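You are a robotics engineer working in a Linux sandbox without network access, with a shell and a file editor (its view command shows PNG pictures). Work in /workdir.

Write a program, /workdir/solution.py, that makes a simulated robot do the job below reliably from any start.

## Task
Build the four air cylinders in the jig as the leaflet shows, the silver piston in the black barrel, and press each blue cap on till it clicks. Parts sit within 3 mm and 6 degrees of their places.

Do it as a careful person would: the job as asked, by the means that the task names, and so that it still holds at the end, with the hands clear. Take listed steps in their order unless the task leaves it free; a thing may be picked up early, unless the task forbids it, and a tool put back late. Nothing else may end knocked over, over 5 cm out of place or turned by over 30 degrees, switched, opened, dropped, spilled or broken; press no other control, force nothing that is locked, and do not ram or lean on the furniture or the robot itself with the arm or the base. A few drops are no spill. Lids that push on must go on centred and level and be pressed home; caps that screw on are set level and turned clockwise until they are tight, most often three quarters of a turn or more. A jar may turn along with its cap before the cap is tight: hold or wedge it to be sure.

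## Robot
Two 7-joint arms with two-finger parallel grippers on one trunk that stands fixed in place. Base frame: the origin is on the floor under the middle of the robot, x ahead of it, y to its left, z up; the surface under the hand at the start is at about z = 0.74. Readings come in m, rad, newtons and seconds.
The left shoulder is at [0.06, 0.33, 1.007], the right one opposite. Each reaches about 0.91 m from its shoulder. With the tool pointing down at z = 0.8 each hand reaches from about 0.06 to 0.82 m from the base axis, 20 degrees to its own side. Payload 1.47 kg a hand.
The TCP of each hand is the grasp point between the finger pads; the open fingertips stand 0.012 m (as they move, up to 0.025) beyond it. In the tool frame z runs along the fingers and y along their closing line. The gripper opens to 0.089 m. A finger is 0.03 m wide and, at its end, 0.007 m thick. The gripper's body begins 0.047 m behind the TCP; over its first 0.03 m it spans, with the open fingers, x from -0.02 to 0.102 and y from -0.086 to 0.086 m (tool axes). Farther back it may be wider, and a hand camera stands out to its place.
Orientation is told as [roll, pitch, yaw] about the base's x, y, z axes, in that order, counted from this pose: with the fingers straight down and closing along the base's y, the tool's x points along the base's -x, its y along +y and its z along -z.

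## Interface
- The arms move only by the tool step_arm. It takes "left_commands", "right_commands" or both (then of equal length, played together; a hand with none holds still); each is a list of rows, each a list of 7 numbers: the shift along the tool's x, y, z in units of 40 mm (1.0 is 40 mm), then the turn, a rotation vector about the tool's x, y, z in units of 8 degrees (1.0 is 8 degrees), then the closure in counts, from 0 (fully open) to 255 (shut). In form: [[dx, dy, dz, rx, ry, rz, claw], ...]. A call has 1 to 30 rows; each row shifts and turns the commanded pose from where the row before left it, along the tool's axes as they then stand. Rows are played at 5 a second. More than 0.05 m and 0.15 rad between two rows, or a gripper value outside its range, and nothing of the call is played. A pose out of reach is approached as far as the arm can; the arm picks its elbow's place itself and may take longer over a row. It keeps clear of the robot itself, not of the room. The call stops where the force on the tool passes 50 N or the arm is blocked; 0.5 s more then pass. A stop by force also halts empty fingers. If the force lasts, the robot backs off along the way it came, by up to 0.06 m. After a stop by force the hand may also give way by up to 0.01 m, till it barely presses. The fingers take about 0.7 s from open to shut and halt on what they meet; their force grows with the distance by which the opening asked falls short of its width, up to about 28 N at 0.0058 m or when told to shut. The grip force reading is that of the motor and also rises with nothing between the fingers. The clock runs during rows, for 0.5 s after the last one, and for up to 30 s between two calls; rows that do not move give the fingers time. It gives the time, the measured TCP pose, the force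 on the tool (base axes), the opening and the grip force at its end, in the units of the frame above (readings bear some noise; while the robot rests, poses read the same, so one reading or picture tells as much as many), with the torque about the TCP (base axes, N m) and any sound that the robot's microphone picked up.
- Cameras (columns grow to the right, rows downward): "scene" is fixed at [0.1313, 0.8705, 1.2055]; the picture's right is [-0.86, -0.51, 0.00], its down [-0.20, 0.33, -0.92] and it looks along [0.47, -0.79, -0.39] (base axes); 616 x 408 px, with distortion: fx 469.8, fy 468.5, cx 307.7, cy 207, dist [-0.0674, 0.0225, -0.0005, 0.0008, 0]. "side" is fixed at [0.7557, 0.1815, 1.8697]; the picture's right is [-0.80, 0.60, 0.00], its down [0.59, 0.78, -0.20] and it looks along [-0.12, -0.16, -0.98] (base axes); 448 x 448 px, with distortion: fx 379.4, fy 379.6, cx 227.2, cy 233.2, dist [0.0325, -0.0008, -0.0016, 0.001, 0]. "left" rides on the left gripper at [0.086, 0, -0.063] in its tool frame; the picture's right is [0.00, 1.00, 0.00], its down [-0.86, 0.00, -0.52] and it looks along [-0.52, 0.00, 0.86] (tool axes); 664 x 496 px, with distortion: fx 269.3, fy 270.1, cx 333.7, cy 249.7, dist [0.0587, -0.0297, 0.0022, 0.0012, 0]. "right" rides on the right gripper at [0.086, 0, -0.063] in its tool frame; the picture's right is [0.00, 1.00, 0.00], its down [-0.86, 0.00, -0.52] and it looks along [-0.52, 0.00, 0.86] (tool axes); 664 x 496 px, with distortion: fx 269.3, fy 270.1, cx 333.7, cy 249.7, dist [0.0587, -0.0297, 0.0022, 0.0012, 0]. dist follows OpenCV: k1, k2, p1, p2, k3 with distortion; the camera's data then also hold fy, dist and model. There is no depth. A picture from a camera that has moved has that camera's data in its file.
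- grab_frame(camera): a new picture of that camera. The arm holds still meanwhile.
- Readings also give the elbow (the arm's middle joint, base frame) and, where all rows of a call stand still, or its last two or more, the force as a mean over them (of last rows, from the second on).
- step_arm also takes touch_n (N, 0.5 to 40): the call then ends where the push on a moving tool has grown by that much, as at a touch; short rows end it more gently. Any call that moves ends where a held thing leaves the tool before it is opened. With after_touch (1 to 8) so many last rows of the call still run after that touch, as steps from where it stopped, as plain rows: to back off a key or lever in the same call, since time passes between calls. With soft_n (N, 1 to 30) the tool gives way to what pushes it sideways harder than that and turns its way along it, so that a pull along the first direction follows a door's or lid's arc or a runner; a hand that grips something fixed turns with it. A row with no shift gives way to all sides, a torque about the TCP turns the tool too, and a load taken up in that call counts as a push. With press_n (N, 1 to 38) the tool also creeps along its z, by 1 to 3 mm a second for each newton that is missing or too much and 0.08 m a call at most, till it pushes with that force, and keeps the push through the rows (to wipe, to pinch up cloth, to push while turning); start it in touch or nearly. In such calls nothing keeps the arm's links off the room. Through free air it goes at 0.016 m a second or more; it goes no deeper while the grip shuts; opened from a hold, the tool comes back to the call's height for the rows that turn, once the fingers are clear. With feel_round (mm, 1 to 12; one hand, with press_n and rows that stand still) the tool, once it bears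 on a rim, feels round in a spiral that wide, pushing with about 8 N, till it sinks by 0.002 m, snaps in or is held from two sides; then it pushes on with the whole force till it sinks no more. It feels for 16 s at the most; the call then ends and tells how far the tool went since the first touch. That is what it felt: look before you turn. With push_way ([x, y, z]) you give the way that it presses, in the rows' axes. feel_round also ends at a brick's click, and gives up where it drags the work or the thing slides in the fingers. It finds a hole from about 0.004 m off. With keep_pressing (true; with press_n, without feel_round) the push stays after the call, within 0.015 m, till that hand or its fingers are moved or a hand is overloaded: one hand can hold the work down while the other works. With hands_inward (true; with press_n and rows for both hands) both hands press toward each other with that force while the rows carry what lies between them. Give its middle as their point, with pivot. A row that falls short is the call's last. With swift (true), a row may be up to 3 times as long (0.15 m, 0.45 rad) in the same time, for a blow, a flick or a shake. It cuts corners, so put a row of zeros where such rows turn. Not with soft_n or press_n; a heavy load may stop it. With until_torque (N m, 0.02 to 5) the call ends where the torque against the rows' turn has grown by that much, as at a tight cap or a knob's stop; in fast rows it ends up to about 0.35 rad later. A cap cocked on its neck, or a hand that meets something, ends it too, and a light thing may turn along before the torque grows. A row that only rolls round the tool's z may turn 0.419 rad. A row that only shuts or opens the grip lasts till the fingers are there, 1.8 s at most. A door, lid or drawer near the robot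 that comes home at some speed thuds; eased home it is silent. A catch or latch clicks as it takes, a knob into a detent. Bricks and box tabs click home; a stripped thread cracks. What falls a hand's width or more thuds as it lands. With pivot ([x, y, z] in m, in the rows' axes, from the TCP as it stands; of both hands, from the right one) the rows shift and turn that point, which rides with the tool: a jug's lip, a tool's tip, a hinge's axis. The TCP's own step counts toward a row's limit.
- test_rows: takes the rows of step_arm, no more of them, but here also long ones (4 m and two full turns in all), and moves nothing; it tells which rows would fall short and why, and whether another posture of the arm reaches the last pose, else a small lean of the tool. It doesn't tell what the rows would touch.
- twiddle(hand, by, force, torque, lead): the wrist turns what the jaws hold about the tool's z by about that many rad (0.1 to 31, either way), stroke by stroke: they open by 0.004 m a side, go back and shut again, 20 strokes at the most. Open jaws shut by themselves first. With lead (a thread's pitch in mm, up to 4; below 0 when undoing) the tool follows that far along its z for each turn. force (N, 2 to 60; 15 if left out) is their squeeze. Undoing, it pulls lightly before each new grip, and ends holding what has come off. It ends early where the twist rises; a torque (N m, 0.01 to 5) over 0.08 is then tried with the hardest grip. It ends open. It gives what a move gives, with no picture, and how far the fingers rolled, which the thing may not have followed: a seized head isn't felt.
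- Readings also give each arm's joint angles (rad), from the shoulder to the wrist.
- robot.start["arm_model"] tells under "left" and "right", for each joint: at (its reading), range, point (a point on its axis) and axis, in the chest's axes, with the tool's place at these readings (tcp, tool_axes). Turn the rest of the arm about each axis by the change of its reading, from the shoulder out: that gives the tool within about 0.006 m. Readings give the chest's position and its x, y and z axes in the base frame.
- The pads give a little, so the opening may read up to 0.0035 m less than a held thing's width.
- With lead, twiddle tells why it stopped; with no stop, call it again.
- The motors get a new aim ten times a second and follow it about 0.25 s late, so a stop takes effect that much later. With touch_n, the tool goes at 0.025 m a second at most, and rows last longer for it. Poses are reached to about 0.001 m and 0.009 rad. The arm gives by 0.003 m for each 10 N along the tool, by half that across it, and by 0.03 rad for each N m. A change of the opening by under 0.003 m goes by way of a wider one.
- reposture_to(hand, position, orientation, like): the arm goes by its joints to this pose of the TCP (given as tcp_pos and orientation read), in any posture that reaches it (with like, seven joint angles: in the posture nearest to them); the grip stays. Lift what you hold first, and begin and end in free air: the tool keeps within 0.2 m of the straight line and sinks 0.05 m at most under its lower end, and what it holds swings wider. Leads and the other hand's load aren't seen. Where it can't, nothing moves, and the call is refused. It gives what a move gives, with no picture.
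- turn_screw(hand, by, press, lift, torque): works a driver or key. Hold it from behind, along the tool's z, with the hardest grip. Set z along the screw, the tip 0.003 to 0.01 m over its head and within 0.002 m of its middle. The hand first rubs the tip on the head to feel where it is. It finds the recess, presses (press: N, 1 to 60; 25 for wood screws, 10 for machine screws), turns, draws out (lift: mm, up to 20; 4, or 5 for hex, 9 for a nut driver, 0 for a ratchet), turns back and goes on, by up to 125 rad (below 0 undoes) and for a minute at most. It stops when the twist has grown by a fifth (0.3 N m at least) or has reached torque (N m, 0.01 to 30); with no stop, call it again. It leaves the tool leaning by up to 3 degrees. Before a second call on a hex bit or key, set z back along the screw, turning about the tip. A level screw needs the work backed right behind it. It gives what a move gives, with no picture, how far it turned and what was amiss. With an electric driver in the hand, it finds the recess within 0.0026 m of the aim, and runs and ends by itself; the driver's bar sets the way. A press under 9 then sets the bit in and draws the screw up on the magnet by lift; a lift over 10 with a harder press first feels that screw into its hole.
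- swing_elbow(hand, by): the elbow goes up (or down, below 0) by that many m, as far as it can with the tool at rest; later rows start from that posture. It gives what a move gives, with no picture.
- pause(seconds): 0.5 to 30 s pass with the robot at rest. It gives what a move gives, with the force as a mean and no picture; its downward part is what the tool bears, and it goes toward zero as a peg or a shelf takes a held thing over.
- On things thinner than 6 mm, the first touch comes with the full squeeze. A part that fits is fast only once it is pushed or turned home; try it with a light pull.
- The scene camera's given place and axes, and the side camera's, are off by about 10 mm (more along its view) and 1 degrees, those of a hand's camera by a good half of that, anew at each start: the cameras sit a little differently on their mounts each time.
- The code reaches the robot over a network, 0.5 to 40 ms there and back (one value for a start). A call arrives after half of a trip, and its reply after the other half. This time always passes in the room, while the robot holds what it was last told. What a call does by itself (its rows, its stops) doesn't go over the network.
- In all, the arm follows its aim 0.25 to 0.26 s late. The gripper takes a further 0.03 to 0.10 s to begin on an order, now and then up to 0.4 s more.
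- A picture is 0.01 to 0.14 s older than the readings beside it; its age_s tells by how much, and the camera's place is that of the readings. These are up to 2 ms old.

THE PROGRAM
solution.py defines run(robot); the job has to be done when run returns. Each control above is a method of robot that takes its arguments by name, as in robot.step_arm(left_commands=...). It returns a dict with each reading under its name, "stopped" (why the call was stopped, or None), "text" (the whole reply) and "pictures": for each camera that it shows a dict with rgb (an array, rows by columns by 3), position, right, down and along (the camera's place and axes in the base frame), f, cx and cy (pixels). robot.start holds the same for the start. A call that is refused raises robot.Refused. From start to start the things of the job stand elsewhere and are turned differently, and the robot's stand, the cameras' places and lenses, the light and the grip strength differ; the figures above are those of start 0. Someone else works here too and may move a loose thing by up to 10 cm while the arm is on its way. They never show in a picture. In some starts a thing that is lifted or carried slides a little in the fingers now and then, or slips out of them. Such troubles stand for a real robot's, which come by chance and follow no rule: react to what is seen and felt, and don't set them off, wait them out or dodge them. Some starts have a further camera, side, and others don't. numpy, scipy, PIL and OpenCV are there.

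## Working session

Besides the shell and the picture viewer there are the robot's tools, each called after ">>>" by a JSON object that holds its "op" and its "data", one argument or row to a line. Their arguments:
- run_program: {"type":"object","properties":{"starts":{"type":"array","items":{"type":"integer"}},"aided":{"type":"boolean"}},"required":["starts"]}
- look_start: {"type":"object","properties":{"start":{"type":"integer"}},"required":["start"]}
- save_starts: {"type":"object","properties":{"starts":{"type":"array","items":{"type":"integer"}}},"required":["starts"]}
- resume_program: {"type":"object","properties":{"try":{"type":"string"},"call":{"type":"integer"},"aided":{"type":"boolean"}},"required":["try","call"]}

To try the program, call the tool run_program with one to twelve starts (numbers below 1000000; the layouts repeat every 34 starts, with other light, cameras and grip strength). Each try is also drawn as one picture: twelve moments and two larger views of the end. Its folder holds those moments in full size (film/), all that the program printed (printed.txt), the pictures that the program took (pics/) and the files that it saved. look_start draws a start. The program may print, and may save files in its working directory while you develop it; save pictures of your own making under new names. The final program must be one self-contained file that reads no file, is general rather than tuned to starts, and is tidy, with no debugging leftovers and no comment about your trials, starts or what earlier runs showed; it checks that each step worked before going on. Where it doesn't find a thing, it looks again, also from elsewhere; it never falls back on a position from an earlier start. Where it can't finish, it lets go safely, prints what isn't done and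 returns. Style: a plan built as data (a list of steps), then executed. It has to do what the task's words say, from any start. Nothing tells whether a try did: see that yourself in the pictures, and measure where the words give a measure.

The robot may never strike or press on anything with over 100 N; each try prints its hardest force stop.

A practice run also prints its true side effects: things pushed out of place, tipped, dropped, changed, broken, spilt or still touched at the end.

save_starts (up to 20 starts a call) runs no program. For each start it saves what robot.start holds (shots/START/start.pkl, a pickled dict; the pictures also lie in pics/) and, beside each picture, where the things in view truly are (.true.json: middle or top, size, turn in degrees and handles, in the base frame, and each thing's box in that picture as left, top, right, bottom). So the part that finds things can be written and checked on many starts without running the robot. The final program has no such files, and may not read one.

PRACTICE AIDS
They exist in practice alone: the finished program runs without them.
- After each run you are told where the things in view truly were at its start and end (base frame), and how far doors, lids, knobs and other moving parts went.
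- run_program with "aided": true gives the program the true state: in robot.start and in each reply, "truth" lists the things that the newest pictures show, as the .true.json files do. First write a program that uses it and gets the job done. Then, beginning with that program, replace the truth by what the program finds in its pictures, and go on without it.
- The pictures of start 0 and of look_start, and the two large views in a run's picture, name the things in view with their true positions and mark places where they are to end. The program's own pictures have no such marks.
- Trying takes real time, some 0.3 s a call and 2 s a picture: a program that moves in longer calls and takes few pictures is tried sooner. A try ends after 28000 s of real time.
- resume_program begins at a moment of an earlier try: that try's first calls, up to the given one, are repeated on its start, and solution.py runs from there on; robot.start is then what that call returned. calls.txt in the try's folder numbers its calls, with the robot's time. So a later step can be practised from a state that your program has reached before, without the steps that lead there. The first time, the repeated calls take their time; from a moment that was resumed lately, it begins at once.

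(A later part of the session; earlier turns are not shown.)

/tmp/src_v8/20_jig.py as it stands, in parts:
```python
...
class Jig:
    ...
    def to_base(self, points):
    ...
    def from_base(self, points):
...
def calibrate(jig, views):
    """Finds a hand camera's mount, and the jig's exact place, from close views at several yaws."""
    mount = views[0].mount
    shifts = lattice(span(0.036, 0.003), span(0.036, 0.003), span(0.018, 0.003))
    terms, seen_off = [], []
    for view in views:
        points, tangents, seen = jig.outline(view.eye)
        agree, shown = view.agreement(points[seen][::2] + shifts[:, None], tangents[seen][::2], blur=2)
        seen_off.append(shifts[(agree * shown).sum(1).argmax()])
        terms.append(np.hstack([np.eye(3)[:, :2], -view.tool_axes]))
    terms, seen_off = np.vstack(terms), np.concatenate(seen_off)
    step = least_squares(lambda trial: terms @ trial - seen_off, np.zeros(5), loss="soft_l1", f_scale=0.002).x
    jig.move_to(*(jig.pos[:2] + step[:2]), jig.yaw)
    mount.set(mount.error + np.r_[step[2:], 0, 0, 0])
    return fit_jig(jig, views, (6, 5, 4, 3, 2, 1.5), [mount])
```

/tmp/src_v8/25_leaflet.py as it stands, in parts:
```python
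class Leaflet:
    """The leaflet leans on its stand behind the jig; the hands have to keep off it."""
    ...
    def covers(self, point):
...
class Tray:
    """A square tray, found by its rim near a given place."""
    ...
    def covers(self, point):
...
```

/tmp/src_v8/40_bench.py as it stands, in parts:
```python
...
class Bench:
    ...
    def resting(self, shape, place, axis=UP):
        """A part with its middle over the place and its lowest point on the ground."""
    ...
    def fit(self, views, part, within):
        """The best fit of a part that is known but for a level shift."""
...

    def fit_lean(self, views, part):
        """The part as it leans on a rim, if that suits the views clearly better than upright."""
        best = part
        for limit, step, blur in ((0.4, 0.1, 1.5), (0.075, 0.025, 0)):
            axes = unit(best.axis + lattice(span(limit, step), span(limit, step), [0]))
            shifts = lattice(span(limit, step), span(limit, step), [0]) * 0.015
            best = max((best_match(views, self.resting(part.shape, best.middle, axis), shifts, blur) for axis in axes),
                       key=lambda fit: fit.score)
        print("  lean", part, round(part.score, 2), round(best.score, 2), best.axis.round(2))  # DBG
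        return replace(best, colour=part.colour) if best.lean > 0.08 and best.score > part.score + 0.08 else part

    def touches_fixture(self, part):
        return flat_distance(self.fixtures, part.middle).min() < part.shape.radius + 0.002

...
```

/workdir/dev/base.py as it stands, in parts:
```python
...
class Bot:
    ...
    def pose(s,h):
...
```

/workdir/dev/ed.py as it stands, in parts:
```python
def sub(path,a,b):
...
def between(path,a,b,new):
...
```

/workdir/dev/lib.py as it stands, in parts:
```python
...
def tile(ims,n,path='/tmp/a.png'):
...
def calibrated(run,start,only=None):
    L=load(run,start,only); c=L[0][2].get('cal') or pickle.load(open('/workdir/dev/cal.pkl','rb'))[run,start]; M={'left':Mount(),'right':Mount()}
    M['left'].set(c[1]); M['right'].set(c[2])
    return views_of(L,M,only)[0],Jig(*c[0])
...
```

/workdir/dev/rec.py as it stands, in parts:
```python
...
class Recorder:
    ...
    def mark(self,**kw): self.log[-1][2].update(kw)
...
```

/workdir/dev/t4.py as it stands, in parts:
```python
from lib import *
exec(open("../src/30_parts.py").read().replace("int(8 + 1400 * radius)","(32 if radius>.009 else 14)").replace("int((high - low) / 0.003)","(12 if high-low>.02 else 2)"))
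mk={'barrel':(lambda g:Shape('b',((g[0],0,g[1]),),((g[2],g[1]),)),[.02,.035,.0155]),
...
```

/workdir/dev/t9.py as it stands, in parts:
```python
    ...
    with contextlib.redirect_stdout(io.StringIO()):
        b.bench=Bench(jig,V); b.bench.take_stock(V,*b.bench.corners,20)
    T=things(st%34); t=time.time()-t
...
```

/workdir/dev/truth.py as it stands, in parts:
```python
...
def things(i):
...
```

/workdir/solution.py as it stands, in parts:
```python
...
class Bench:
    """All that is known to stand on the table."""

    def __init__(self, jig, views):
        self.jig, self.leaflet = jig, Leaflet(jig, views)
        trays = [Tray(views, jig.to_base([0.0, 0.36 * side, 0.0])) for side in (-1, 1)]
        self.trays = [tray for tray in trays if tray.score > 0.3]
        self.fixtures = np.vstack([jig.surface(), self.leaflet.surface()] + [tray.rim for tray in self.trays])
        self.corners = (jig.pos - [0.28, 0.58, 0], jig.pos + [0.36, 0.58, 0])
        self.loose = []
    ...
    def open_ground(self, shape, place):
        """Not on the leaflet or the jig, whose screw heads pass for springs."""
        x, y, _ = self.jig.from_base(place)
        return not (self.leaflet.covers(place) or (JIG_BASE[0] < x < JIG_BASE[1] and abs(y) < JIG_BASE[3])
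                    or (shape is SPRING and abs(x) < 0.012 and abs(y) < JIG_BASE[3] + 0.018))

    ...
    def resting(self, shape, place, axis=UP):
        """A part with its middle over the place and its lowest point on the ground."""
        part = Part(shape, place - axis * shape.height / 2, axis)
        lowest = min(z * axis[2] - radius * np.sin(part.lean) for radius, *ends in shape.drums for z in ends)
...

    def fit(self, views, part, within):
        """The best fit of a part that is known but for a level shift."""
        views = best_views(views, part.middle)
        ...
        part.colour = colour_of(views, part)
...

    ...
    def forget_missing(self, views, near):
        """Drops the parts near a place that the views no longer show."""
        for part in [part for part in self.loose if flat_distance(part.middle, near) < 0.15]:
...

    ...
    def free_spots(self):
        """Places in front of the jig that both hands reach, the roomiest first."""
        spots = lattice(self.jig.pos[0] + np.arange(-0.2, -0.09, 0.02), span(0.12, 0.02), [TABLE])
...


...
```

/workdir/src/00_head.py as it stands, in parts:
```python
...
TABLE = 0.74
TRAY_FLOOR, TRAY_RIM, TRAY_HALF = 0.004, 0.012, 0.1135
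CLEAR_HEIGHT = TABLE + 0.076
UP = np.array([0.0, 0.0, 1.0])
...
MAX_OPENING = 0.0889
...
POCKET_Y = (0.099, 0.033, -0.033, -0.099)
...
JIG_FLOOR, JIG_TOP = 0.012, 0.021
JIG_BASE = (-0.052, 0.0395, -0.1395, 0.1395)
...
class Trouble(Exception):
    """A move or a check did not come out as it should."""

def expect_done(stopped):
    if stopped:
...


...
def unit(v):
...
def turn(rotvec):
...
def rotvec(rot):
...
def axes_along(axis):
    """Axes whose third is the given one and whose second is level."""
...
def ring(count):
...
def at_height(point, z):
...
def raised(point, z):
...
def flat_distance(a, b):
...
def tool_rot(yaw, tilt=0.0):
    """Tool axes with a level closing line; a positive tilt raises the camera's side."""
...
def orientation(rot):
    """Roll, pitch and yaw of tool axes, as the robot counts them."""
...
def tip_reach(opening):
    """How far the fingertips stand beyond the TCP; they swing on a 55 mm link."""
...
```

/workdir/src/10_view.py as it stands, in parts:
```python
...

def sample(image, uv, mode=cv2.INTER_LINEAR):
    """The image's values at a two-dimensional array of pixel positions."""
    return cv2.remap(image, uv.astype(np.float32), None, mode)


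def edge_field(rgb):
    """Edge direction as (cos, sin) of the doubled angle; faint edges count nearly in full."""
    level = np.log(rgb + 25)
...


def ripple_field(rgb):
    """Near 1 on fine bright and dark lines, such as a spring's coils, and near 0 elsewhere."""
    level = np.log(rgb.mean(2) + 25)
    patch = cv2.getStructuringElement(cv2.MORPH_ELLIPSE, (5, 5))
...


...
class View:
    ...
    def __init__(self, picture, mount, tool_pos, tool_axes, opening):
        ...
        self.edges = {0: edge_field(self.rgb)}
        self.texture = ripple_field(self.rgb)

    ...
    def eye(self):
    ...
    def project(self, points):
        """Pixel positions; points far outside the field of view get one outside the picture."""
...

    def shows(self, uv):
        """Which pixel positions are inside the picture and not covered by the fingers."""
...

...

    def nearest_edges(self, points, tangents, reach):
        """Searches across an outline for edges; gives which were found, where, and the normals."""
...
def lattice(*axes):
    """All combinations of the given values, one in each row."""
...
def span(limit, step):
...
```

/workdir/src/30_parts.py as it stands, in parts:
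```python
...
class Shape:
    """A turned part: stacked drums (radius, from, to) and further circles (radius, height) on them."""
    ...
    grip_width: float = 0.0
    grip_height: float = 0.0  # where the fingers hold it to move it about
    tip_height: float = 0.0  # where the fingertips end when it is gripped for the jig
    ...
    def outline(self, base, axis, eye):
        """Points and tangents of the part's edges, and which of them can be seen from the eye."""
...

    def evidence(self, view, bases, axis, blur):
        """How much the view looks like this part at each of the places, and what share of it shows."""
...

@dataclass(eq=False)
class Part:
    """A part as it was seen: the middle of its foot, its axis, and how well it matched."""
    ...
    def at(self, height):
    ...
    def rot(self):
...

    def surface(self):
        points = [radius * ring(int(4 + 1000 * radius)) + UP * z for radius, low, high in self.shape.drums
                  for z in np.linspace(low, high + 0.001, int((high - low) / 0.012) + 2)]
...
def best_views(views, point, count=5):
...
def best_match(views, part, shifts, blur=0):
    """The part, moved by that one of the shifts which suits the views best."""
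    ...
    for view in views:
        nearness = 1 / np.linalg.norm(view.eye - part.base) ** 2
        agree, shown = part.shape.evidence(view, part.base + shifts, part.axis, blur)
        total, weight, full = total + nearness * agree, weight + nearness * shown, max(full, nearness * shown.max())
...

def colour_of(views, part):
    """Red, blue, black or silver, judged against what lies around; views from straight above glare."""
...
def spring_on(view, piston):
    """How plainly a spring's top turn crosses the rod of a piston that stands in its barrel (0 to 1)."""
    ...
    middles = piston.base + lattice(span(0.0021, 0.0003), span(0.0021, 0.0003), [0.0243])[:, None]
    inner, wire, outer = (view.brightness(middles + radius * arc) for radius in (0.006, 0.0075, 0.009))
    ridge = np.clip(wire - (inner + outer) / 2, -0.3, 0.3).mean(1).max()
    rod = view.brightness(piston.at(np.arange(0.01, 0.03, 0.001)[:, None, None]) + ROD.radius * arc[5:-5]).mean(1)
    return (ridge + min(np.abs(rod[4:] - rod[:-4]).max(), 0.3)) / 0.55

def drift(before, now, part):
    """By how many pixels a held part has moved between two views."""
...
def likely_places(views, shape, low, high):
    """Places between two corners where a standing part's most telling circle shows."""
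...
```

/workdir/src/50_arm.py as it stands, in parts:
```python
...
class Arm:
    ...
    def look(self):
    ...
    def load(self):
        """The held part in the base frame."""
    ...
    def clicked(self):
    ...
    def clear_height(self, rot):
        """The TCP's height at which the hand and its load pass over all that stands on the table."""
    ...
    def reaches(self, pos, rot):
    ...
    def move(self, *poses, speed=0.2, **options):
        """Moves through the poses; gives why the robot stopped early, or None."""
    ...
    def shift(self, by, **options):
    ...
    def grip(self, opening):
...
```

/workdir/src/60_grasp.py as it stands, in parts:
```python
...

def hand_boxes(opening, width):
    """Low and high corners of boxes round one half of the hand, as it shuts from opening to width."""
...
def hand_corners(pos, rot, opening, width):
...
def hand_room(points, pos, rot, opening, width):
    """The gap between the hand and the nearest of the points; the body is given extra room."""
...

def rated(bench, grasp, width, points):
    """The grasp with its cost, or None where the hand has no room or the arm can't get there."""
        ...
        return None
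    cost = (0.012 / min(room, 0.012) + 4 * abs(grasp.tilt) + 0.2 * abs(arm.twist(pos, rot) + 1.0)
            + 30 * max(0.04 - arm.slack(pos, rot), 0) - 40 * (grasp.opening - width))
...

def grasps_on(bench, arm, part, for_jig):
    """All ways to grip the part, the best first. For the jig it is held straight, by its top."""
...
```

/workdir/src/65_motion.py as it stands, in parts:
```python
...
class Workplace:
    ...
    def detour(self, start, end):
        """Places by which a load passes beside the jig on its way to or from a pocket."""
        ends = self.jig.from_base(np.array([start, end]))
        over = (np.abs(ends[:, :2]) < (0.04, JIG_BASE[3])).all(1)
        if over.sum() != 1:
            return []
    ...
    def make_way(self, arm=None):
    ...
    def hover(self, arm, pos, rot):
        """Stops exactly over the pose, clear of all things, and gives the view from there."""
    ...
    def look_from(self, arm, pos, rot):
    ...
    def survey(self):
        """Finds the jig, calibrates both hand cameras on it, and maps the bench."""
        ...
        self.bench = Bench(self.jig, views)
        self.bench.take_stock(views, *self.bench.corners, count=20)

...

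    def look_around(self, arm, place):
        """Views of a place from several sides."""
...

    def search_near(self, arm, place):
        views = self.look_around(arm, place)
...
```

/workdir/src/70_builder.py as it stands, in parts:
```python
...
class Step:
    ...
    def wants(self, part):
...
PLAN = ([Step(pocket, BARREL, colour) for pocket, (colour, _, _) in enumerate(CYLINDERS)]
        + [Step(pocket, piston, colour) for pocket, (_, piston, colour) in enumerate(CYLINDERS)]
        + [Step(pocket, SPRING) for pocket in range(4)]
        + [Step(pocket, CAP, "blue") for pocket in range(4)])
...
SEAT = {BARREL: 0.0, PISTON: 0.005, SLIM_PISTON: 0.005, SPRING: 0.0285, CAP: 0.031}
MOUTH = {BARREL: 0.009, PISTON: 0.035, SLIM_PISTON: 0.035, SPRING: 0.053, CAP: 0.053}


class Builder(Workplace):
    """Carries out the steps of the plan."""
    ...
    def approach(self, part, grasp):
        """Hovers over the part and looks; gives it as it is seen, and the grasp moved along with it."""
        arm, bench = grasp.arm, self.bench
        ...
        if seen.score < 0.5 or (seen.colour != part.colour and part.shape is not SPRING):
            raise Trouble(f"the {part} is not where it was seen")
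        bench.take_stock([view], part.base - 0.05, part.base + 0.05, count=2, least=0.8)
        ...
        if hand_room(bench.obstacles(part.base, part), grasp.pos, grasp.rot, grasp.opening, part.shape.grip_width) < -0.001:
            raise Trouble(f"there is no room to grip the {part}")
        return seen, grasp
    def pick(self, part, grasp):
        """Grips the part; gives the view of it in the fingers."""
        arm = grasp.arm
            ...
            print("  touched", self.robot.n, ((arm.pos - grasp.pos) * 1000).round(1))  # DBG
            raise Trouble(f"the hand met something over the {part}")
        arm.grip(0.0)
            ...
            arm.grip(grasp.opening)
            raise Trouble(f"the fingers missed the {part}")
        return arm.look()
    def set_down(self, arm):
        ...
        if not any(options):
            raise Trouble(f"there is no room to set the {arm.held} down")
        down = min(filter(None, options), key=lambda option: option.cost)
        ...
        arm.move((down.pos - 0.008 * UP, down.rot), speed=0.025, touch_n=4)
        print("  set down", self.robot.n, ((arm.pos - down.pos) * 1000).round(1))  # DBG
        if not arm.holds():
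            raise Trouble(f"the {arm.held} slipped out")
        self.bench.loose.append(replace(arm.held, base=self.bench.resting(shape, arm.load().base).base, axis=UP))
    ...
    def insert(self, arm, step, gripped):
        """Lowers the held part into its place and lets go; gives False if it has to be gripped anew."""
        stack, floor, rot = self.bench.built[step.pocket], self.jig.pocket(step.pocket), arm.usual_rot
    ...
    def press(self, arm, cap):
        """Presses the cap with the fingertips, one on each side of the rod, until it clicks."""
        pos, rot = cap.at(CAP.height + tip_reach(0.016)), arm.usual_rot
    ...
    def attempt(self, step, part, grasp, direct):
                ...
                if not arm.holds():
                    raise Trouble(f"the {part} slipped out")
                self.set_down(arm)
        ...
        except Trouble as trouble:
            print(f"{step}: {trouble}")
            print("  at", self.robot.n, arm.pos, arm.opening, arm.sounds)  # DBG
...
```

View /tmp/a.png

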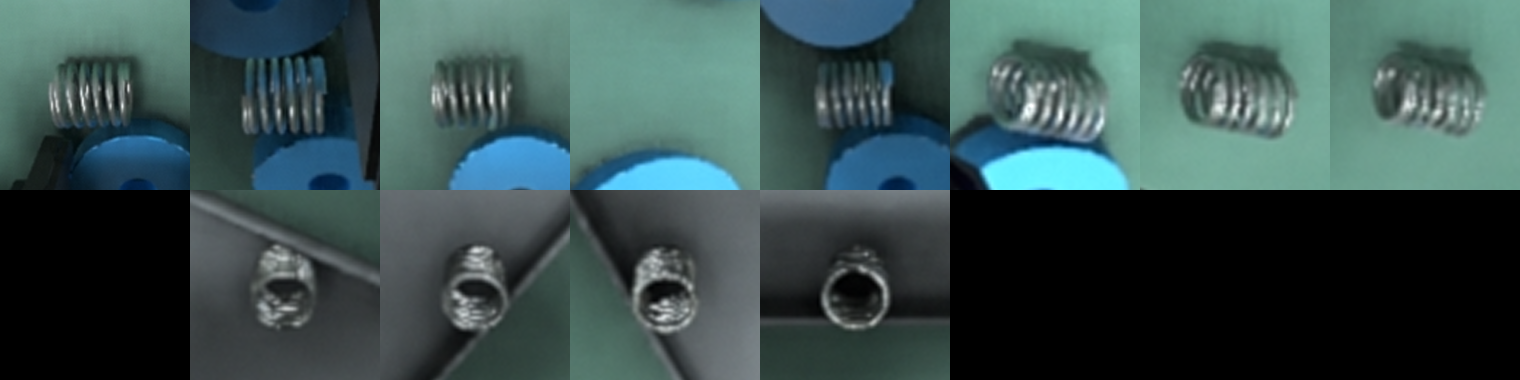

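```bash
cd /workdir/dev; cp -r ../src ../dev/src_v9; cat > /tmp/e.py <<'EOF'
import sys; sys.path.insert(0,'/workdir/dev')
from ed import *
between('10_view.py','def sample','def edge_field','''def sample(image, uv, mode=cv2.INTER_LINEAR):
    """The image's values at an array of pixel positions; zero outside the image."""
    values = cv2.remap(image, uv.reshape(-1, uv.shape[-2], 2).astype(np.float32), None, mode)
    return values.reshape(uv.shape[:-1] + image.shape[2:])


''')
between('10_view.py','    def shows','    def nearest_edges','''    def project_moved(self, points, shifts):
        """Pixel positions of a small set of points after each of many short shifts."""
        middle, along = points.mean(0), self.tool_axes @ self.mount.rot[:, 2]
        scale = ((middle - self.eye) @ along) / np.maximum((middle + shifts - self.eye) @ along, 0.01)
        pattern = np.vstack([np.tile(np.eye(2), len(points)), (self.project(points) - self.project(middle)).ravel()])
        places = np.c_[self.project(middle + shifts), scale]
        return (places.astype(np.float32) @ pattern.astype(np.float32)).reshape(len(shifts), -1, 2)

    def shows(self, uv):
        """Which pixel positions are inside the picture and not covered by the fingers."""
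        return sample(self.clear, uv, cv2.INTER_NEAREST) > 0

    def brightness(self, uv):
        return np.log(sample(self.grey, uv) + 25)

    def trace(self, points, tangents):
        """Pixel positions of points on an outline, and the outline's normals there."""
        uv = self.project(points)
        along = unit(self.project(points + 1e-4 * tangents) - uv)
        return uv, np.stack([along[..., 1], -along[..., 0]], -1)

    def agreement(self, points, tangents, shifts=None, blur=0):
        """For each outline point: how well an edge follows it (-1 to 1), and whether it shows."""
        if blur not in self.edges:
            self.edges[blur] = cv2.GaussianBlur(self.edges[0], (0, 0), blur)
        uv, normal = self.trace(points, tangents)
        if shifts is not None:
            uv = self.project_moved(points, shifts)
        field, (nx, ny) = sample(self.edges[blur], uv), np.moveaxis(normal.astype(np.float32), -1, 0)
        return field[..., 0] * (nx * nx - ny * ny) + field[..., 1] * (2 * nx * ny), self.shows(uv)

''')
sub('10_view.py','''def ripple_field(rgb):''','def ripple_field(grey):')
sub('10_view.py','np.log(rgb.mean(2) + 25)','np.log(grey + 25)')
sub('10_view.py','''        self.texture = ripple_field(self.rgb)''','''        self.grey = self.rgb.mean(2)
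        self.texture = ripple_field(self.grey)''')
sub('20_jig.py','view.agreement(points[seen][::2] + shifts[:, None], tangents[seen][::2], blur=2)','view.agreement(points[seen][::2] + shifts[:, None], tangents[seen][::2], blur=2)')
between('30_parts.py','    def evidence','@dataclass(eq=False)','''    def evidence(self, view, base, axis, shifts, blur):
        """How much the view looks like this part after each of the shifts, and what share of it shows."""
        points, tangents, seen = self.outline(base, axis, view.eye)
        used = np.flatnonzero(seen)[::3 if blur > 1.5 else 1]
        agree, shown = view.agreement(points[used], tangents[used], shifts, blur)
        return (agree * shown).mean(1), shown.mean(1)

    def resting_axes(self):
        """The ways in which it can rest on flat ground."""
        (foot, _, shoulder), (top, _, height) = self.drums[0], self.drums[-1]
        lying = ring(24) - UP * max(foot - top, 0) / max(height - shoulder, 0.001)
        return np.vstack([UP, unit(lying)] + [-UP] * (top >= foot))


class Coil(Shape):
    """A spring has no clean outline: it is known by the ripple of its wire and by its turns."""

    def evidence(self, view, base, axis, shifts, blur):
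        wire = Shape("", ((self.radius - 0.001, 0.001, self.height - 0.001),),
                     tuple((self.radius - 0.001, z) for z in np.linspace(0, self.height, 5)[1:-1]))
        margin = max(0.002, 4.5 * np.linalg.norm(view.eye - base) / view.lens["f"])
        halo = Shape("", ((self.radius + margin, -margin / 2, self.height + margin / 2),))
        around = halo.outline(base, axis, view.eye)[0]
        rim = cv2.convexHull(view.project(around).astype(np.float32))
        around = around[[cv2.pointPolygonTest(rim, uv, True) < 0.5 for uv in view.project(around).tolist()]]
        on, off = (view.project_moved(points, shifts) for points in (wire.outline(base, axis, view.eye)[0], around))
        shown, clear = view.shows(on), view.shows(off)
        clutter = (sample(view.texture, off) * clear).sum(1) / np.maximum(clear.sum(1), 1)
        ripple = (sample(view.texture, on) * shown).mean(1) - clutter * shown.mean(1)
        if axis[2] > 0.7:
            return ripple + self.top_turn(view, base, axis, shifts), shown.mean(1)
        return ripple + 0.5 * wire.evidence(view, base, axis, shifts, 1.5)[0], shown.mean(1)

    def top_turn(self, view, base, axis, shifts):
        """How much brighter the top turn of the wire is than what lies to both sides of it."""
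        circle, top = ring(24) @ axes_along(axis).T, base + (self.height - 0.0008) * axis
        uv = [view.project_moved(top + (self.radius - 0.0007 + off) * circle, shifts) for off in (-0.002, 0.0, 0.002)]
        inner, wire, outer = map(view.brightness, uv)
        return (np.clip(wire - (inner + outer) / 2, -0.3, 0.3) * view.shows(uv[1])).mean(1)


BARREL = Shape("barrel", ((0.01985, 0.0, 0.0346),), ((0.0157, 0.0349),), ("red", "silver", "black"),
               usual_score=0.64, grip_width=0.0397, grip_heights=(0.024, 0.031, 0.016, 0.008), tip_height=0.015)
PISTON = Shape("piston", ((0.01425, 0.0, 0.0056), (0.0048, 0.0056, 0.0465)), (), ("black",),
               usual_score=0.64, grip_width=0.0096, grip_heights=(0.031, 0.041, 0.022), tip_height=0.0335)
SLIM_PISTON = replace(PISTON, drums=((0.0111, 0.0, 0.0056), PISTON.drums[1]), colours=("silver",), usual_score=0.52)
SPRING = Coil("spring", ((0.0082, 0.0, 0.019),), (), ("silver", "black"),
              usual_score=0.62, grip_width=0.0165, grip_heights=(0.011, 0.016, 0.005), tip_height=0.009)
CAP = Shape("cap", ((0.0146, 0.0, 0.0041), (0.0199, 0.0041, 0.0125)), ((0.00535, 0.0125), (0.00535, 0.0)), ("blue",),
            usual_score=0.72, grip_width=0.0398, grip_heights=(0.0083, 0.0115, 0.0052), tip_height=0.005)
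SHAPES = (BARREL, PISTON, SLIM_PISTON, SPRING, CAP)
ROD = Shape("rod", ((0.0048, 0.032, 0.0465),), usual_score=0.55)
ANY_AXIS = np.vstack([np.sin(lean) * ring(1 + int(19 * np.sin(lean))) + np.cos(lean) * UP
                      for lean in np.linspace(0, np.pi, 11)])


''')
sub('30_parts.py','''    grip_height: float = 0.0  # where the fingers hold it to move it about''','''    grip_heights: tuple = ()  # where the fingers can hold it to move it about, the best first''')
sub('30_parts.py','''    def surface(self):
        points = [radius''','''    def contains(self, points, margin):
        x, y, z = ((points - self.base) @ self.rot).T
        return np.any([(np.hypot(x, y) < radius + margin) & (z > low - margin) & (z < high + margin)
                       for radius, low, high in self.shape.drums], axis=0)

    def turned(self, axis):
        """The part with another axis through the same middle."""
        return replace(self, base=self.middle - axis * self.shape.height / 2, axis=axis)

    def surface(self):
        points = [radius''')
sub('30_parts.py','''        nearness = 1 / np.linalg.norm(view.eye - part.base) ** 2
        agree, shown = part.shape.evidence(view, part.base + shifts, part.axis, blur)''','''        nearness = 1 / np.linalg.norm(view.eye - part.middle) ** 2
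        agree, shown = part.shape.evidence(view, part.base, part.axis, shifts, blur)''')
sub('30_parts.py','''def colour_of''','''def best_poses(views, part, axes, shifts, blur):
    """The best match for each of the axes, the best of them first. A spring's upper end counts as its top."""
    fits = [best_match(views, part.turned(axis), shifts, blur) for axis in axes if part.shape is not SPRING or axis[2] > -0.2]
    return sorted(fits, key=lambda fit: -fit.score)


def refined(views, part):
    """The best match in place and direction that is near a rough one."""
    for step, blur in ((0.14, 1.5), (0.07, 0.8), (0.035, 0)):
        axes = unit(part.axis + lattice(span(2 * step, step), span(2 * step, step), [0]) @ part.rot.T)
        part = best_poses(views, part, axes, 0.01 * lattice(*[span(2 * step, step)] * 3), blur)[0]
    return part


def colour_of''')
sub('30_parts.py','view.brightness(middles + radius * arc)','view.brightness(view.project(middles + radius * arc))')
sub('30_parts.py','''    rod = view.brightness(piston.at(np.arange(0.01, 0.03, 0.001)[:, None, None]) + ROD.radius * arc[5:-5]).mean(1)
''','''    front = piston.at(np.arange(0.01, 0.03, 0.001)[:, None, None]) + ROD.radius * arc[5:-5]
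    rod = view.brightness(view.project(front)).mean(1)
''')
between('40_bench.py','    def fit_lean','    def touches_fixture','''    def fit_any_pose(self, views, shape, places, perched):
        """The best fits of a part round the places: resting on the ground, or perched anyhow on other things."""
        heights = span(0.021, 0.003) if perched else [0]
        shifts, rough = lattice(span(TILE / 2, 0.003), span(TILE / 2, 0.003), heights), []
        for place in places:
            near = best_views(views, place, 3)
            if perched:
                part = self.resting(shape, place)
                part.base[2] = TABLE + 0.03 - shape.height / 2
                rough += best_poses(near, part, ANY_AXIS, shifts[self.could_perch(shape, part.middle + shifts)], 2.0)[:3]
            else:
                fits = [best_match(near, self.resting(shape, place, axis), shifts, 2.0) for axis in shape.resting_axes()]
                rough += sorted(fits, key=lambda fit: -fit.score)[:3]
        rough = sorted(rough, key=lambda fit: -fit.score)[:15]
        return sorted((refined(best_views(views, fit.middle), fit) for fit in rough), key=lambda fit: -fit.score)

''')
EOF
python3 /tmp/e.py; time python3 t9.py "[(9,2),(8,31),(9,21)]"
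```

```text
2 7 [0.55, 0.52] miss [] extra []
   bB 1.10/0.23 bP 1.06/0.31 bP 1.03/0.21 bP 1.00/0.21 sP 0.95/0.91 sB 0.86/0.93 sS 1.15/0.84 sS 1.00/0.82 sS 0.74/1.25 sS 0.72/1.04Traceback (most recent call last):
  File "/workdir/dev/t9.py", line 17, in <module>
    c=b.choose(s)
  File "/workdir/src/70_builder.py", line 44, in choose
    grasps = [grasp for arm in arms for grasp in grasps_on(self.bench, arm, part, direct)]
                                                 ~~~~~~~~~^^^^^^^^^^^^^^^^^^^^^^^^^^^^^^^
  File "/workdir/src/60_grasp.py", line 70, in grasps_on
    grip = part.at(shape.grip_height)
                   ^^^^^^^^^^^^^^^^^
AttributeError: 'Shape' object has no attribute 'grip_height'. Did you mean: 'grip_heights'?

real	0m7.853s
user	0m7.304s
sys	0m1.031s
```

```bash
cd /workdir/dev; cat > ../src/40_bench.py <<'EOF'
# ---------------------------------------------------------------- the bench

TILE = 0.042  # the side of the squares in which a fallen part is searched for


class Bench:
    """All that is known to stand on the table."""

    def __init__(self, jig, views):
        self.jig, self.leaflet = jig, Leaflet(jig, views)
        trays = [Tray(views, jig.to_base([0.0, 0.36 * side, 0.0])) for side in (-1, 1)]
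        self.trays = [tray for tray in trays if tray.score > 0.3]
        self.fixtures = np.vstack([jig.surface(), self.leaflet.surface()] + [tray.rim for tray in self.trays])
        self.loose = []
        self.built = [[] for _ in POCKET_Y]
        self.doubtful = self.take_stock(views, jig.pos - [0.28, 0.58, 0], jig.pos + [0.36, 0.58, 0], count=20)

    def parts(self):
        return sum(self.built, self.loose)

    def obstacles(self, near, within=0.25, without=None):
        points = np.vstack([self.fixtures] + [part.surface() for part in self.parts() if part is not without])
        return points[flat_distance(points, near) < within]

    def open_ground(self, shape, place):
        """Not on the leaflet or the jig, whose screw heads pass for springs."""
        x, y, _ = self.jig.from_base(place)
        return not (self.leaflet.covers(place) or self.jig.covers(place)
                    or (shape is SPRING and abs(x) < 0.012 and abs(y) < JIG_BASE[3] + 0.018))

    def floor(self, place):
        return TABLE + TRAY_FLOOR * any(tray.covers(place) for tray in self.trays)

    def resting(self, shape, place, axis=UP):
        """A part with its middle over the place and its lowest point on the ground."""
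        part = Part(shape, place - axis * shape.height / 2, axis)
        lowest = min(z * axis[2] - radius * np.sin(part.lean) for radius, *ends in shape.drums for z in ends)
        return replace(part, base=at_height(part.base, self.floor(place) - lowest))

    def touches_fixture(self, part):
        return flat_distance(self.fixtures, part.middle).min() < part.shape.radius + 0.002

    def is_vacant(self, middles):
        """Which of the points lie outside all loose parts, and outside the barrels and caps in the jig."""
        vacant = np.ones(np.shape(middles)[:-1], bool)
        for part in self.parts():
            if part in self.loose or part.shape in (BARREL, CAP):
                vacant &= ~part.contains(middles, 0.005 if part in self.loose else 0.001)
        return vacant

    def has_room(self, part):
        return all(flat_distance(part.middle, other.middle) > part.shape.radius + other.shape.radius - 0.002
                   for other in self.loose)

    def fit(self, views, part, within):
        """The best fit of a part that is known but for a level shift."""
        views = best_views(views, part.middle)
        rough = best_match(views, part, lattice(span(within, 0.001), span(within, 0.001), [0]), blur=1.5)
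        part = best_match(views, rough, lattice(span(0.0015, 0.0003), span(0.0015, 0.0003), [0]))
        part.colour = colour_of(views, part)
        return part

    def rough_on_ground(self, views, shape, place):
        """Rough fits round a place of a part that stands or lies on flat ground."""
        shifts = lattice(span(TILE / 2, 0.003), span(TILE / 2, 0.003), [0])
        parts = [self.resting(shape, place, axis) for axis in shape.resting_axes()]
        return best_of(views, parts, shifts[self.is_vacant(parts[1].middle + shifts)], blur=2)[:3]

    def rough_perched(self, views, shape, place):
        """Rough fits round a place of a part that leans or lies on other things."""
        support = self.obstacles(place, within=TILE)[:, 2]
        if not len(support):
            return []
        heights = np.arange(TABLE + 0.006, min(support.max() + shape.height / 2 + 0.006, CLEAR_HEIGHT), 0.003)
        middles = at_height(place, 0) + lattice(span(TILE / 2, 0.003), span(TILE / 2, 0.003), heights)
        part = Part(shape, middles.mean(0) - UP * shape.height / 2, UP)
        middles = middles[self.is_vacant(middles) & ~(self.jig.covers(middles) & (middles[:, 2] < TABLE + JIG_FLOOR + 0.005))]
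        return best_of(views, map(part.turned, ANY_AXIS), middles - part.middle, blur=2)[:3]

    def take_stock(self, views, low, high, count, least=0.55):
        """Adds the standing parts that the views show between two corners; gives the doubtful ones."""
        found, doubtful = [], []
        for shape in SHAPES:
            guesses = [self.resting(shape, place) for place in likely_places(views, shape, low, high)
                       if self.open_ground(shape, place)]
            found += [self.fit(views, guess, 0.004) for guess in list(filter(self.has_room, guesses))[:count]]
        for part in sorted(found, key=lambda fit: (fit.shape is SPRING, -fit.score)):
            if part.score > 0.3 and part.colour in part.shape.colours and self.has_room(part):
                (self.loose if part.score > least else doubtful).append(part)
                print("found" if part.score > least else "doubt", part, part.base.round(4), round(part.score, 2), part.rgb.round(2))  # DBG
        return doubtful

    def forget_missing(self, views, near):
        """Drops the parts near a place that the views no longer show."""
        for part in [part for part in self.loose if flat_distance(part.middle, near) < 0.15]:
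            if len(best_views(views, part.middle)) > 1 and self.fit(views, part, 0.002).score < 0.4:
                print("forgot", part, part.base.round(4))  # DBG
                self.loose.remove(part)

    def inspect(self, views, part):
        """Finds out whether a part that seemed to stand does so, or leans, lies or is upside down."""
        self.loose.remove(part)
        best = upright = self.fit(views, self.resting(part.shape, part.middle), 0.004)
        rough = self.rough_on_ground(views, part.shape, part.middle) + self.rough_perched(views, part.shape, part.middle)
        for fit in (refined(views, fit) for fit in rough):
            print("  inspect", part, round(upright.score, 2), round(fit.score, 2), fit.middle.round(4), fit.axis.round(2))  # DBG
            if fit.lean > 0.08 and fit.score > max(best.score, upright.score + 0.1):
                best = fit
        self.loose.append(replace(best, colour=part.colour, inspected=True))

    def find_fallen(self, views, shape, colour, near):
        """Searches round a place for one part, in any pose."""
        tiles = [place for place in at_height(near, TABLE) + lattice(span(3 * TILE, TILE), span(3 * TILE, TILE), [0])
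                 if not self.leaflet.covers(place) and len(best_views(views, place)) > 1]
        colours, fits = (colour,) if colour in ("red", "blue") else ("black", "silver"), []
        for search, enough in ((self.rough_on_ground, 0.85), (self.rough_perched, 0.6)):
            rough = sorted((fit for place in tiles for fit in search(views, shape, place)), key=lambda fit: -fit.score)
            fits += [refined(views, fit) for fit in [fit for fit in rough if colour_of(views, fit) in colours][:20]]
            fits = sorted((fit for fit in fits if self.is_vacant(fit.middle)), key=lambda fit: -fit.score)
            print("  fallen", [(round(fit.score, 2), fit.middle.round(3).tolist(), fit.axis.round(2).tolist()) for fit in fits[:3]])  # DBG
            if fits and fits[0].score > enough:
                self.loose.append(replace(fits[0], colour=colour or "silver", inspected=True))
                return

    def free_spots(self):
        """Places in front of the jig that both hands reach, the roomiest first."""
        spots = self.jig.pos * [1, 0.3, 1] + lattice(np.arange(-0.2, -0.09, 0.02), span(0.12, 0.02), [0])
        room = np.array([flat_distance(self.obstacles(spot), spot).min(initial=0.08) for spot in spots])
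        order = np.argsort(0.1 * np.abs(spots[:, 1] - spots[:, 1].mean()) - room)
        return [at_height(spots[k], self.floor(spots[k])) for k in order if room[k] > 0.03]


EOF
cat > /tmp/e.py <<'EOF'
import sys; sys.path.insert(0,'/workdir/dev')
from ed import *
between('30_parts.py','def best_poses','def colour_of','''def best_of(views, parts, shifts, blur):
    """The best match for each of the poses of a part, the best first. A spring's upper end counts as its top."""
    parts = [part for part in parts if len(shifts) and (part.shape is not SPRING or part.axis[2] > -0.2)]
    return sorted((best_match(views, part, shifts, blur) for part in parts), key=lambda fit: -fit.score)


def refined(views, part):
    """The best match in place and direction that is near a rough one."""
    for step, blur in ((0.14, 1.5), (0.07, 0.8), (0.035, 0)):
        axes = unit(part.axis + lattice(span(2 * step, step), span(2 * step, step), [0]) @ part.rot.T)
        part = best_of(views, map(part.turned, axes), 0.01 * lattice(*[span(2 * step, step)] * 3), blur)[0]
    return part


''')
sub('20_jig.py','''    def surface(self):''','''    def covers(self, points, margin=0.0):
        x, y, _ = self.from_base(points).T
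        return (x > JIG_BASE[0] - margin) & (x < JIG_BASE[1] + margin) & (np.abs(y) < JIG_BASE[3] + margin)

    def surface(self):''')
between('60_grasp.py','@dataclass','def rated','''@dataclass
class Grasp:
    """A pose of a hand at a part, and how wide the fingers are opened for it."""
    arm: Arm
    pos: np.ndarray
    rot: np.ndarray
    opening: float
    cost: float = 0.0

    def resembles(self, other):
        return flat_distance(self.pos, other.pos) < 0.02 and np.linalg.norm(rotvec(self.rot.T @ other.rot)) < 0.3


''')
sub('60_grasp.py','4 * abs(grasp.tilt)','4 * np.arccos(min(-rot[2, 2], 1))')
between('60_grasp.py','def grasps_on',None,'''def straight_grips(part):
    """Tool poses, with their costs, that hold a standing part by its top, as the jig needs it."""
    pos = part.at(part.shape.tip_height + tip_reach(part.shape.grip_width))
    return [(pos, tool_rot(yaw), 0.0) for yaw in YAWS]


def moving_grips(part, cramped):
    """Tool poses, with their costs, by which a part is moved and stood up; cramped ones hold it by less."""
    shape, grips, bottom = part.shape, [], part.surface()[:, 2].min()
    holds = [(shape.grip_heights[0], 0.01, None)]
    if cramped:
        holds = [(height, bite, edge) for height in shape.grip_heights for bite in (0.007, 0.003) for edge in (-1, 0, 1)]
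    for yaw, tilt in lattice(YAWS, span(3.125, 0.125)):
        rot = part.rot @ tool_rot(yaw, tilt)
        lean_left = max(0.0, tilt - TILT_RANGE[1], TILT_RANGE[0] - tilt)
        for height, bite, edge in holds if rot[2, 2] < -0.42 else []:
            bite = min(bite, max((part.at(height)[2] - bottom - 0.002) / 1.41, 0.004))
            edge = np.clip(rot[2, 0] / 0.3, -1, 1) if edge is None else edge
            pos = part.at(height) - rot @ [(bite - 0.015) * edge, 0, tip_reach(shape.grip_width) - bite]
            weakness = 2 - 150 * bite + 0.5 * abs(edge) + 50 * abs(height - shape.grip_heights[0]) if cramped else 0.0
            grips.append((pos, rot, 8 * lean_left + 3 * abs(rot[2, 1]) + weakness))
    return grips


def grasps_on(bench, arms, part, grips):
    """Those of the grips that can be carried out."""
    width, points = part.shape.grip_width, bench.obstacles(part.base, without=part)
    options = [rated(bench, Grasp(arm, pos, rot, width + gap, cost), width, points)
               for arm in arms for pos, rot, cost in grips for gap in (0.016, 0.009)]
    return list(filter(None, options))


''')
sub('60_grasp.py','''def hand_boxes''','''YAWS = np.arange(24) * np.pi / 12
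TILT_RANGE = (-0.5, 1.0)  # how far the hand can tilt when it stands a part on the table


def hand_boxes''')
between('65_motion.py','        ends = self.jig.from_base','        if over.sum()','''        ends, over = self.jig.from_base(np.array([start, end])), self.jig.covers(np.array([start, end]))
''')
between('65_motion.py','        self.bench.take_stock(views, *self.bench.corners','    def look_around','''
''')
between('65_motion.py','    def search_near',None,'''    def search_near(self, place):
        """Brings the map up to date round a place; gives the views."""
        bench = self.bench
        arm = min(self.arms, key=lambda arm: -arm.side * place[1] + 0.2 * flat_distance(arm.pos, place))
        views = self.look_around(arm, place)
        bench.forget_missing(views, place)
        known = list(bench.loose)
        bench.take_stock(views, place - 0.14, place + 0.14, count=6)
        for part in list(bench.loose):
            if part not in known or (flat_distance(part.middle, place) < 0.01 and not part.inspected):
                bench.inspect(views, part)
        return views


''')
EOF
python3 /tmp/e.py; sed -n 1,32p ../src/70_builder.py > /tmp/head.py; cat /tmp/head.py - > ../src/70_builder.py <<'EOF'
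    def __init__(self, robot):
        super().__init__(robot)
        self.tried = []

    def lacks(self, step):
        """Whether fewer parts of the step's kind are known than the plan needs."""
        return sum(map(step.wants, self.bench.parts())) < sum(map(step.wants, PLAN))

    def search(self, step, place):
        views = self.search_near(place)
        if self.lacks(step):
            self.bench.find_fallen(views, step.shape, step.colour, place)

    def hunt(self, step):
        """Searches the bench place by place until a part for the step shows."""
        last = self.tried[-1].pos if self.tried else self.jig.pos
        places = [part.middle for part in self.bench.doubtful if step.wants(part)][:3]
        places += sorted(self.jig.to_base(SEARCH_PLACES), key=lambda place: flat_distance(place, last))
        for place in places:
            self.search(step, place)
            if any(map(step.wants, self.bench.loose)):
                return True
        return False

    def ways_to_take(self, part, step):
        """Grasps on a part, each with whether it leads straight to the jig."""
        over = at_height(self.jig.pocket(step.pocket), CLEAR_HEIGHT + 0.06)
        arms = [arm for arm in self.arms if part.lean < 0.01 and arm.reaches(over, arm.usual_rot)]
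        ways = [(grasp, True) for grasp in grasps_on(self.bench, arms, part, straight_grips(part))]
        for cramped, good_enough in ((False, 3), (True, 7)):
            if self.tried or all(grasp.cost > good_enough for grasp, _ in ways):
                ways += [(grasp, False) for grasp in grasps_on(self.bench, self.arms, part, moving_grips(part, cramped))]
        return ways

    def choose(self, step):
        """The part and the grasp to go on with, and whether they lead straight to the jig; or None."""
        def cost(part, grasp, direct):
            in_the_way = self.jig.covers(part.middle, 0.015) and part.inspected
            return (grasp.cost + 6 * sum(map(grasp.resembles, self.tried)) + 3 * (not direct) - 30 * in_the_way
                    + 2 * flat_distance(part.base, self.jig.pocket(step.pocket)) - 20 * min(part.score, 0.8))

        options = [(part, *way) for part in filter(step.wants, self.bench.loose) for way in self.ways_to_take(part, step)]
        return min(options, key=lambda option: cost(*option), default=None)

    def approach(self, part, grasp):
        """Hovers over the part and looks; gives it as it is seen, and the grasp moved along with it."""
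        arm, bench = grasp.arm, self.bench
        arm.aim_opening = MAX_OPENING
        view = self.hover(arm, grasp.pos, grasp.rot)
        seen = bench.fit([view], part, 0.006)
        print(" hover", self.robot.n, arm.name, part, seen.colour, seen.rgb.round(2), round(seen.score, 2), ((seen.base - part.base) * 1000).round(1), "tilt", orientation(grasp.rot)[1].round(2), "cost", round(grasp.cost, 1))  # DBG
        if seen.score < min(0.5, 0.6 * part.score):
            raise Trouble(f"the {part} is not where it was seen")
        if seen.colour != part.colour and part.shape is not SPRING and not part.inspected:
            raise Trouble(f"the {part} looks {seen.colour} from near")
        bench.take_stock([view], part.base - 0.05, part.base + 0.05, count=2, least=0.8)
        grasp = replace(grasp, pos=grasp.pos + seen.base - part.base)
        points = bench.obstacles(part.base, without=part)
        if hand_room(points, grasp.pos, grasp.rot, grasp.opening, part.shape.grip_width) < -0.001:
            raise Trouble(f"there is no room to grip the {part}")
        return replace(seen, colour=part.colour), grasp

    @staticmethod
    def pick(part, grasp):
        """Grips the part; gives the view of it in the fingers."""
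        arm = grasp.arm
        arm.aim_opening = grasp.opening
        arm.move(*[(at_height(grasp.pos, arm.aim_pos[2]), grasp.rot)] * 4)
        if arm.move((grasp.pos, grasp.rot), speed=0.025, touch_n=5) and arm.pos[2] > grasp.pos[2] + 0.002:
            print("  touched", arm.robot.n, ((arm.pos - grasp.pos) * 1000).round(1))  # DBG
            raise Trouble(f"the hand met something over the {part}")
        arm.grip(0.0)
        print("  gripped", ((arm.pos - grasp.pos) @ grasp.rot * 1000).round(1), arm.opening, arm.force)  # DBG
        arm.held = replace(part, base=(part.base - arm.pos) @ arm.rot * [1, 0, 1], axis=unit(part.axis @ arm.rot * [1, 0, 1]))
        if not arm.holds():
            arm.grip(grasp.opening)
            arm.held = None
            raise Trouble(f"the fingers missed the {part}")
        return arm.look()

    def way_down(self, arm):
        """The pose that stands the held part on a free spot, as nearly upright as the hand can."""
        shape, axis, options = arm.held.shape, arm.held.axis, []
        upright, opening = np.arctan2(axis[0], -axis[2]), shape.grip_width + 0.016
        tilts = {np.clip(upright, TILT_RANGE[0] - more, TILT_RANGE[1] + more / 2) for more in (0.26, 0.1, 0.0, -0.2)}
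        for rank, spot in enumerate(self.bench.free_spots()[:25]):
            points = self.bench.obstacles(spot)
            for yaw, tilt in lattice(YAWS, list(tilts)):
                rot = tool_rot(yaw, tilt)
                pos = self.bench.resting(shape, spot, rot @ axis).base - rot @ arm.held.base
                drop = max(spot[2] + 0.0015 - hand_corners(pos, rot, opening, shape.grip_width)[:, 2].min(), 0)
                cost = 0.05 * rank + 12 * abs(tilt - upright) + 400 * drop + 3 * any(
                    other.side * spot[1] < 0.02 - other.overreach for other in self.arms)
                options.append(rated(self.bench, Grasp(arm, pos + drop * UP, rot, opening, cost), shape.grip_width, points))
        if not any(options):
            raise Trouble(f"there is no room to set the {arm.held} down")
        return min(filter(None, options), key=lambda option: option.cost)

    def set_down(self, arm):
        """Puts the held part on a spot that both hands reach; gives it as it should stand there."""
        down = self.way_down(arm)
        self.hover(arm, down.pos, down.rot)
        arm.move((down.pos - 0.008 * UP, down.rot), speed=0.025, touch_n=4)
        print("  set down", self.robot.n, ((arm.pos - down.pos) * 1000).round(1), arm.load().axis.round(2))  # DBG
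        if not arm.holds():
            raise Trouble(f"the {arm.held} slipped out")
        part = replace(arm.held, base=self.bench.resting(arm.held.shape, arm.load().middle).base, axis=UP, score=1.0)
        self.release(arm)
        return part

    @staticmethod
    def release(arm):
        arm.grip(max(arm.held.shape.grip_width, arm.opening) + 0.012)
        arm.held = None
        arm.move((raised(arm.aim_pos, arm.clear_height(arm.aim_rot)), arm.aim_rot), speed=0.1)

    def insert(self, arm, step, gripped):
        """Lowers the held part into its place and lets go; gives False if it has to be gripped anew."""
        stack, floor, rot = self.bench.built[step.pocket], self.jig.pocket(step.pocket), arm.usual_rot
        seat = at_height(stack[:2][-1].base if stack else floor, floor[2] + SEAT[step.shape])
        pos, depth = seat - rot @ arm.held.base, MOUTH[step.shape] - SEAT[step.shape]
        view = self.hover(arm, pos, rot)
        self.robot.mark(held=(arm.load().base, arm.load().axis, SHAPES.index(step.shape)))  # DBG
        print("  in hand", self.robot.n, drift(gripped, view, arm.load()), arm.opening)  # DBG
        if step.shape is not SPRING and drift(gripped, view, arm.load()) > 1.5:
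            return False
        expect_done(arm.move((pos + (depth + 0.012) * UP, rot), speed=0.06))
        for force in (7, 14):
            arm.move((pos - (0.0 if step.shape is SPRING else 0.005) * UP, rot), speed=0.012, touch_n=force)
            print("  down", self.robot.n, force, ((arm.load().base - seat) * 1000).round(1), arm.force, arm.sounds)  # DBG
            short = arm.pos[2] - pos[2]
            if not (arm.holds() and 0.003 < short < depth - 0.0015):
                break
        if not arm.holds() or short > 0.0065:
            return False
        self.release(arm)
        return True

    def seated(self, arm, step):
        """The step's part as it is best seen in its place."""
        stack, floor, looks = self.bench.built[step.pocket], self.jig.pocket(step.pocket), []
        for yaw in (0.0, 0.9):
            rot = turn(UP * arm.side * yaw) @ arm.usual_rot
            view = self.look_from(arm, at_height(floor - 0.035 * rot[:, 0], arm.clear_height(rot)), rot)
            if step.shape is SPRING:
                seen = replace(stack[1], score=spring_on(view, stack[1]))
            else:
                probe = Part(ROD if step.shape.name == "piston" else step.shape, floor + SEAT[step.shape] * UP, UP)
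                seen = self.bench.fit([view], probe, 0.001)
            print("  seated", self.robot.n, round(seen.score, 2), seen.colour, ((seen.base - floor) * 1000).round(1))  # DBG
            score = seen.score * (step.shape is not CAP or seen.colour == "blue")
            looks.append(replace(seen, shape=step.shape, colour=step.colour, score=score))
            if score > SEEN_IN_PLACE:
                break
        return max(looks, key=lambda look: look.score)

    def press(self, arm, cap):
        """Presses the cap with the fingertips, one on each side of the rod, until it clicks."""
        pos, rot = cap.at(CAP.height + tip_reach(0.016)), arm.usual_rot
        arm.aim_opening = 0.016
        self.hover(arm, pos, rot)
        for force in (8, 18, 30):
            arm.move((pos - 0.015 * UP, rot), speed=0.012, touch_n=force)
            print("  press", self.robot.n, force, ((arm.pos - pos) * 1000).round(1), arm.force, arm.sounds)  # DBG
            if arm.clicked():
                break
        arm.shift(0.005 * UP)
        arm.grip(0.024)

    def attempt(self, step, part, grasp, direct):
        """Takes the part to the jig or to a better place; gives whether it is in its place."""
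        arm, place, pocket, inserted = grasp.arm, part.middle, self.jig.pocket(step.pocket), False
        arm.sounds = ""
        self.tried.append(grasp)
        try:
            try:
                seen, grasp = self.approach(part, grasp)
            finally:
                self.bench.loose.remove(part)
            gripped = self.pick(seen, grasp)
            inserted = direct and self.insert(arm, step, gripped)
            if inserted:
                place = pocket
            else:
                if not arm.holds():
                    raise Trouble(f"the {part} slipped out")
                standing = self.set_down(arm)
                if part.lean < 0.3:
                    self.bench.loose.append(standing)
                    return False
                place = standing.middle
        except Trouble as trouble:
            print(f"{step}: {trouble}")
            print("  at", self.robot.n, arm.pos, arm.opening, arm.sounds)  # DBG
            if arm.held:
                place = arm.load().middle
                self.let_go(arm)
        seen = self.seated(arm, step) if flat_distance(place, pocket) < 0.03 else None
        if not (seen and seen.score > SEEN_IN_PLACE):
            self.search(step, place)
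            if not (inserted and seen.score > SEEN_IN_PLACE - 0.2 and self.lacks(step)):
                return False
        self.bench.built[step.pocket].append(seen)
        return True

    def let_go(self, arm):
        """Frees a hand; what it still holds is first lowered until it rests on something."""
        if arm.opening > 0.004:
            arm.move((at_height(arm.aim_pos, TABLE), arm.aim_rot), speed=0.025, touch_n=4)
        self.release(arm)

    def work_on(self, step):
        """One round of work on a step; gives the arm that brought the part to its place, or None."""
        choice = self.choose(step)
        parts = [choice[0]] if choice else filter(step.wants, self.bench.loose)
        unsure = [part for part in parts if not part.inspected and (not choice or self.bench.touches_fixture(part))]
        if unsure:
            self.search_near(unsure[0].middle)
        elif choice:
            return choice[1].arm if self.attempt(step, *choice) else None
        elif any(map(step.wants, self.bench.loose)):
            raise GiveUp("the part can't be gripped")
        elif not self.hunt(step):
            raise GiveUp("the part can't be found")
        return None

    def carry_out(self, step):
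        self.tried, arm = [], None
        for _ in range(12):
            try:
                arm = arm or self.work_on(step)
                if arm and step.shape is CAP and not arm.clicked():
                    self.press(arm, self.bench.built[step.pocket][-1])
                    if not arm.clicked():
                        raise GiveUp("no click was heard")
                if arm:
                    return
            except Trouble as trouble:
                print(f"{step}: {trouble}")
        raise GiveUp("too many tries failed")

    def withdraw(self):
        for _ in range(3):
            try:
                return self.make_way()
            except Trouble as trouble:
                print(f"withdrawing: {trouble}")


EOF
cat > ../src/90_run.py <<'EOF'
def run(robot):
    builder, undone = Builder(robot), {}
    robot.builder = builder  # DBG
    try:
        builder.survey()
    except (GiveUp, Trouble) as reason:
        print(f"Nothing is built: {reason}")
        return
    for step in PLAN:
        print(step, robot.clock)  # DBG
        try:
            if any(step.pocket == earlier.pocket for earlier in undone):
                raise GiveUp("the step before it is not done")
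            builder.carry_out(step)
        except GiveUp as reason:
            undone[step] = reason
    builder.withdraw()
    for step, reason in undone.items():
        print(f"Not done: {step}, as {reason}")
    if not undone:
        print("All four cylinders are built.")
EOF
cat > /tmp/e.py <<'EOF'
import sys; sys.path.insert(0,'/workdir/dev')
from ed import *
sub('00_head.py','''def expect_done''','''class GiveUp(Exception):
    """A step can't be done."""


def expect_done''')
sub('70_builder.py','''CAP: 0.053}
''','''CAP: 0.053}
SEEN_IN_PLACE = 0.62
SEARCH_PLACES = lattice([-0.16, 0.02, 0.2], span(0.48, 0.24), [0.0])
''')
EOF
python3 /tmp/e.py; sed -n 24,40p ../src/70_builder.py; sed -i 's/; b.bench.take_stock(V,\*b.bench.corners,20)//; s/%g.tilt/%orientation(g.rot)[1]/' t9.py; time python3 t9.py "[(9,2),(8,31),(9,21)]"
```

```text
# Over a pocket's floor: where a part's foot is let go, and the top of what it has to pass or enter.
SEAT = {BARREL: 0.0, PISTON: 0.005, SLIM_PISTON: 0.005, SPRING: 0.0285, CAP: 0.031}
MOUTH = {BARREL: 0.009, PISTON: 0.035, SLIM_PISTON: 0.035, SPRING: 0.053, CAP: 0.053}
SEEN_IN_PLACE = 0.62
SEARCH_PLACES = lattice([-0.16, 0.02, 0.2], span(0.48, 0.24), [0.0])


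class Builder(Workplace):
    """Carries out the steps of the plan."""

    def __init__(self, robot):
    def __init__(self, robot):
        super().__init__(robot)
        self.tried = []

    def lacks(self, step):
        """Whether fewer parts of the step's kind are known than the plan needs."""Traceback (most recent call last):
  File "/workdir/dev/t9.py", line 1, in <module>
    from lib import *
  File "/workdir/dev/lib.py", line 2, in <module>
    for _f in sorted(glob.glob('/workdir/src/[0-8]*.py')): exec(compile(open(_f).read(),_f,'exec'))
                                                                ~~~~~~~^^^^^^^^^^^^^^^^^^^^^^^^^^^
  File "/workdir/src/70_builder.py", line 35
    def __init__(self, robot):
    ^^^
IndentationError: expected an indented block after function definition on line 34

real	0m0.548s
user	0m0.548s
sys	0m0.061s
```

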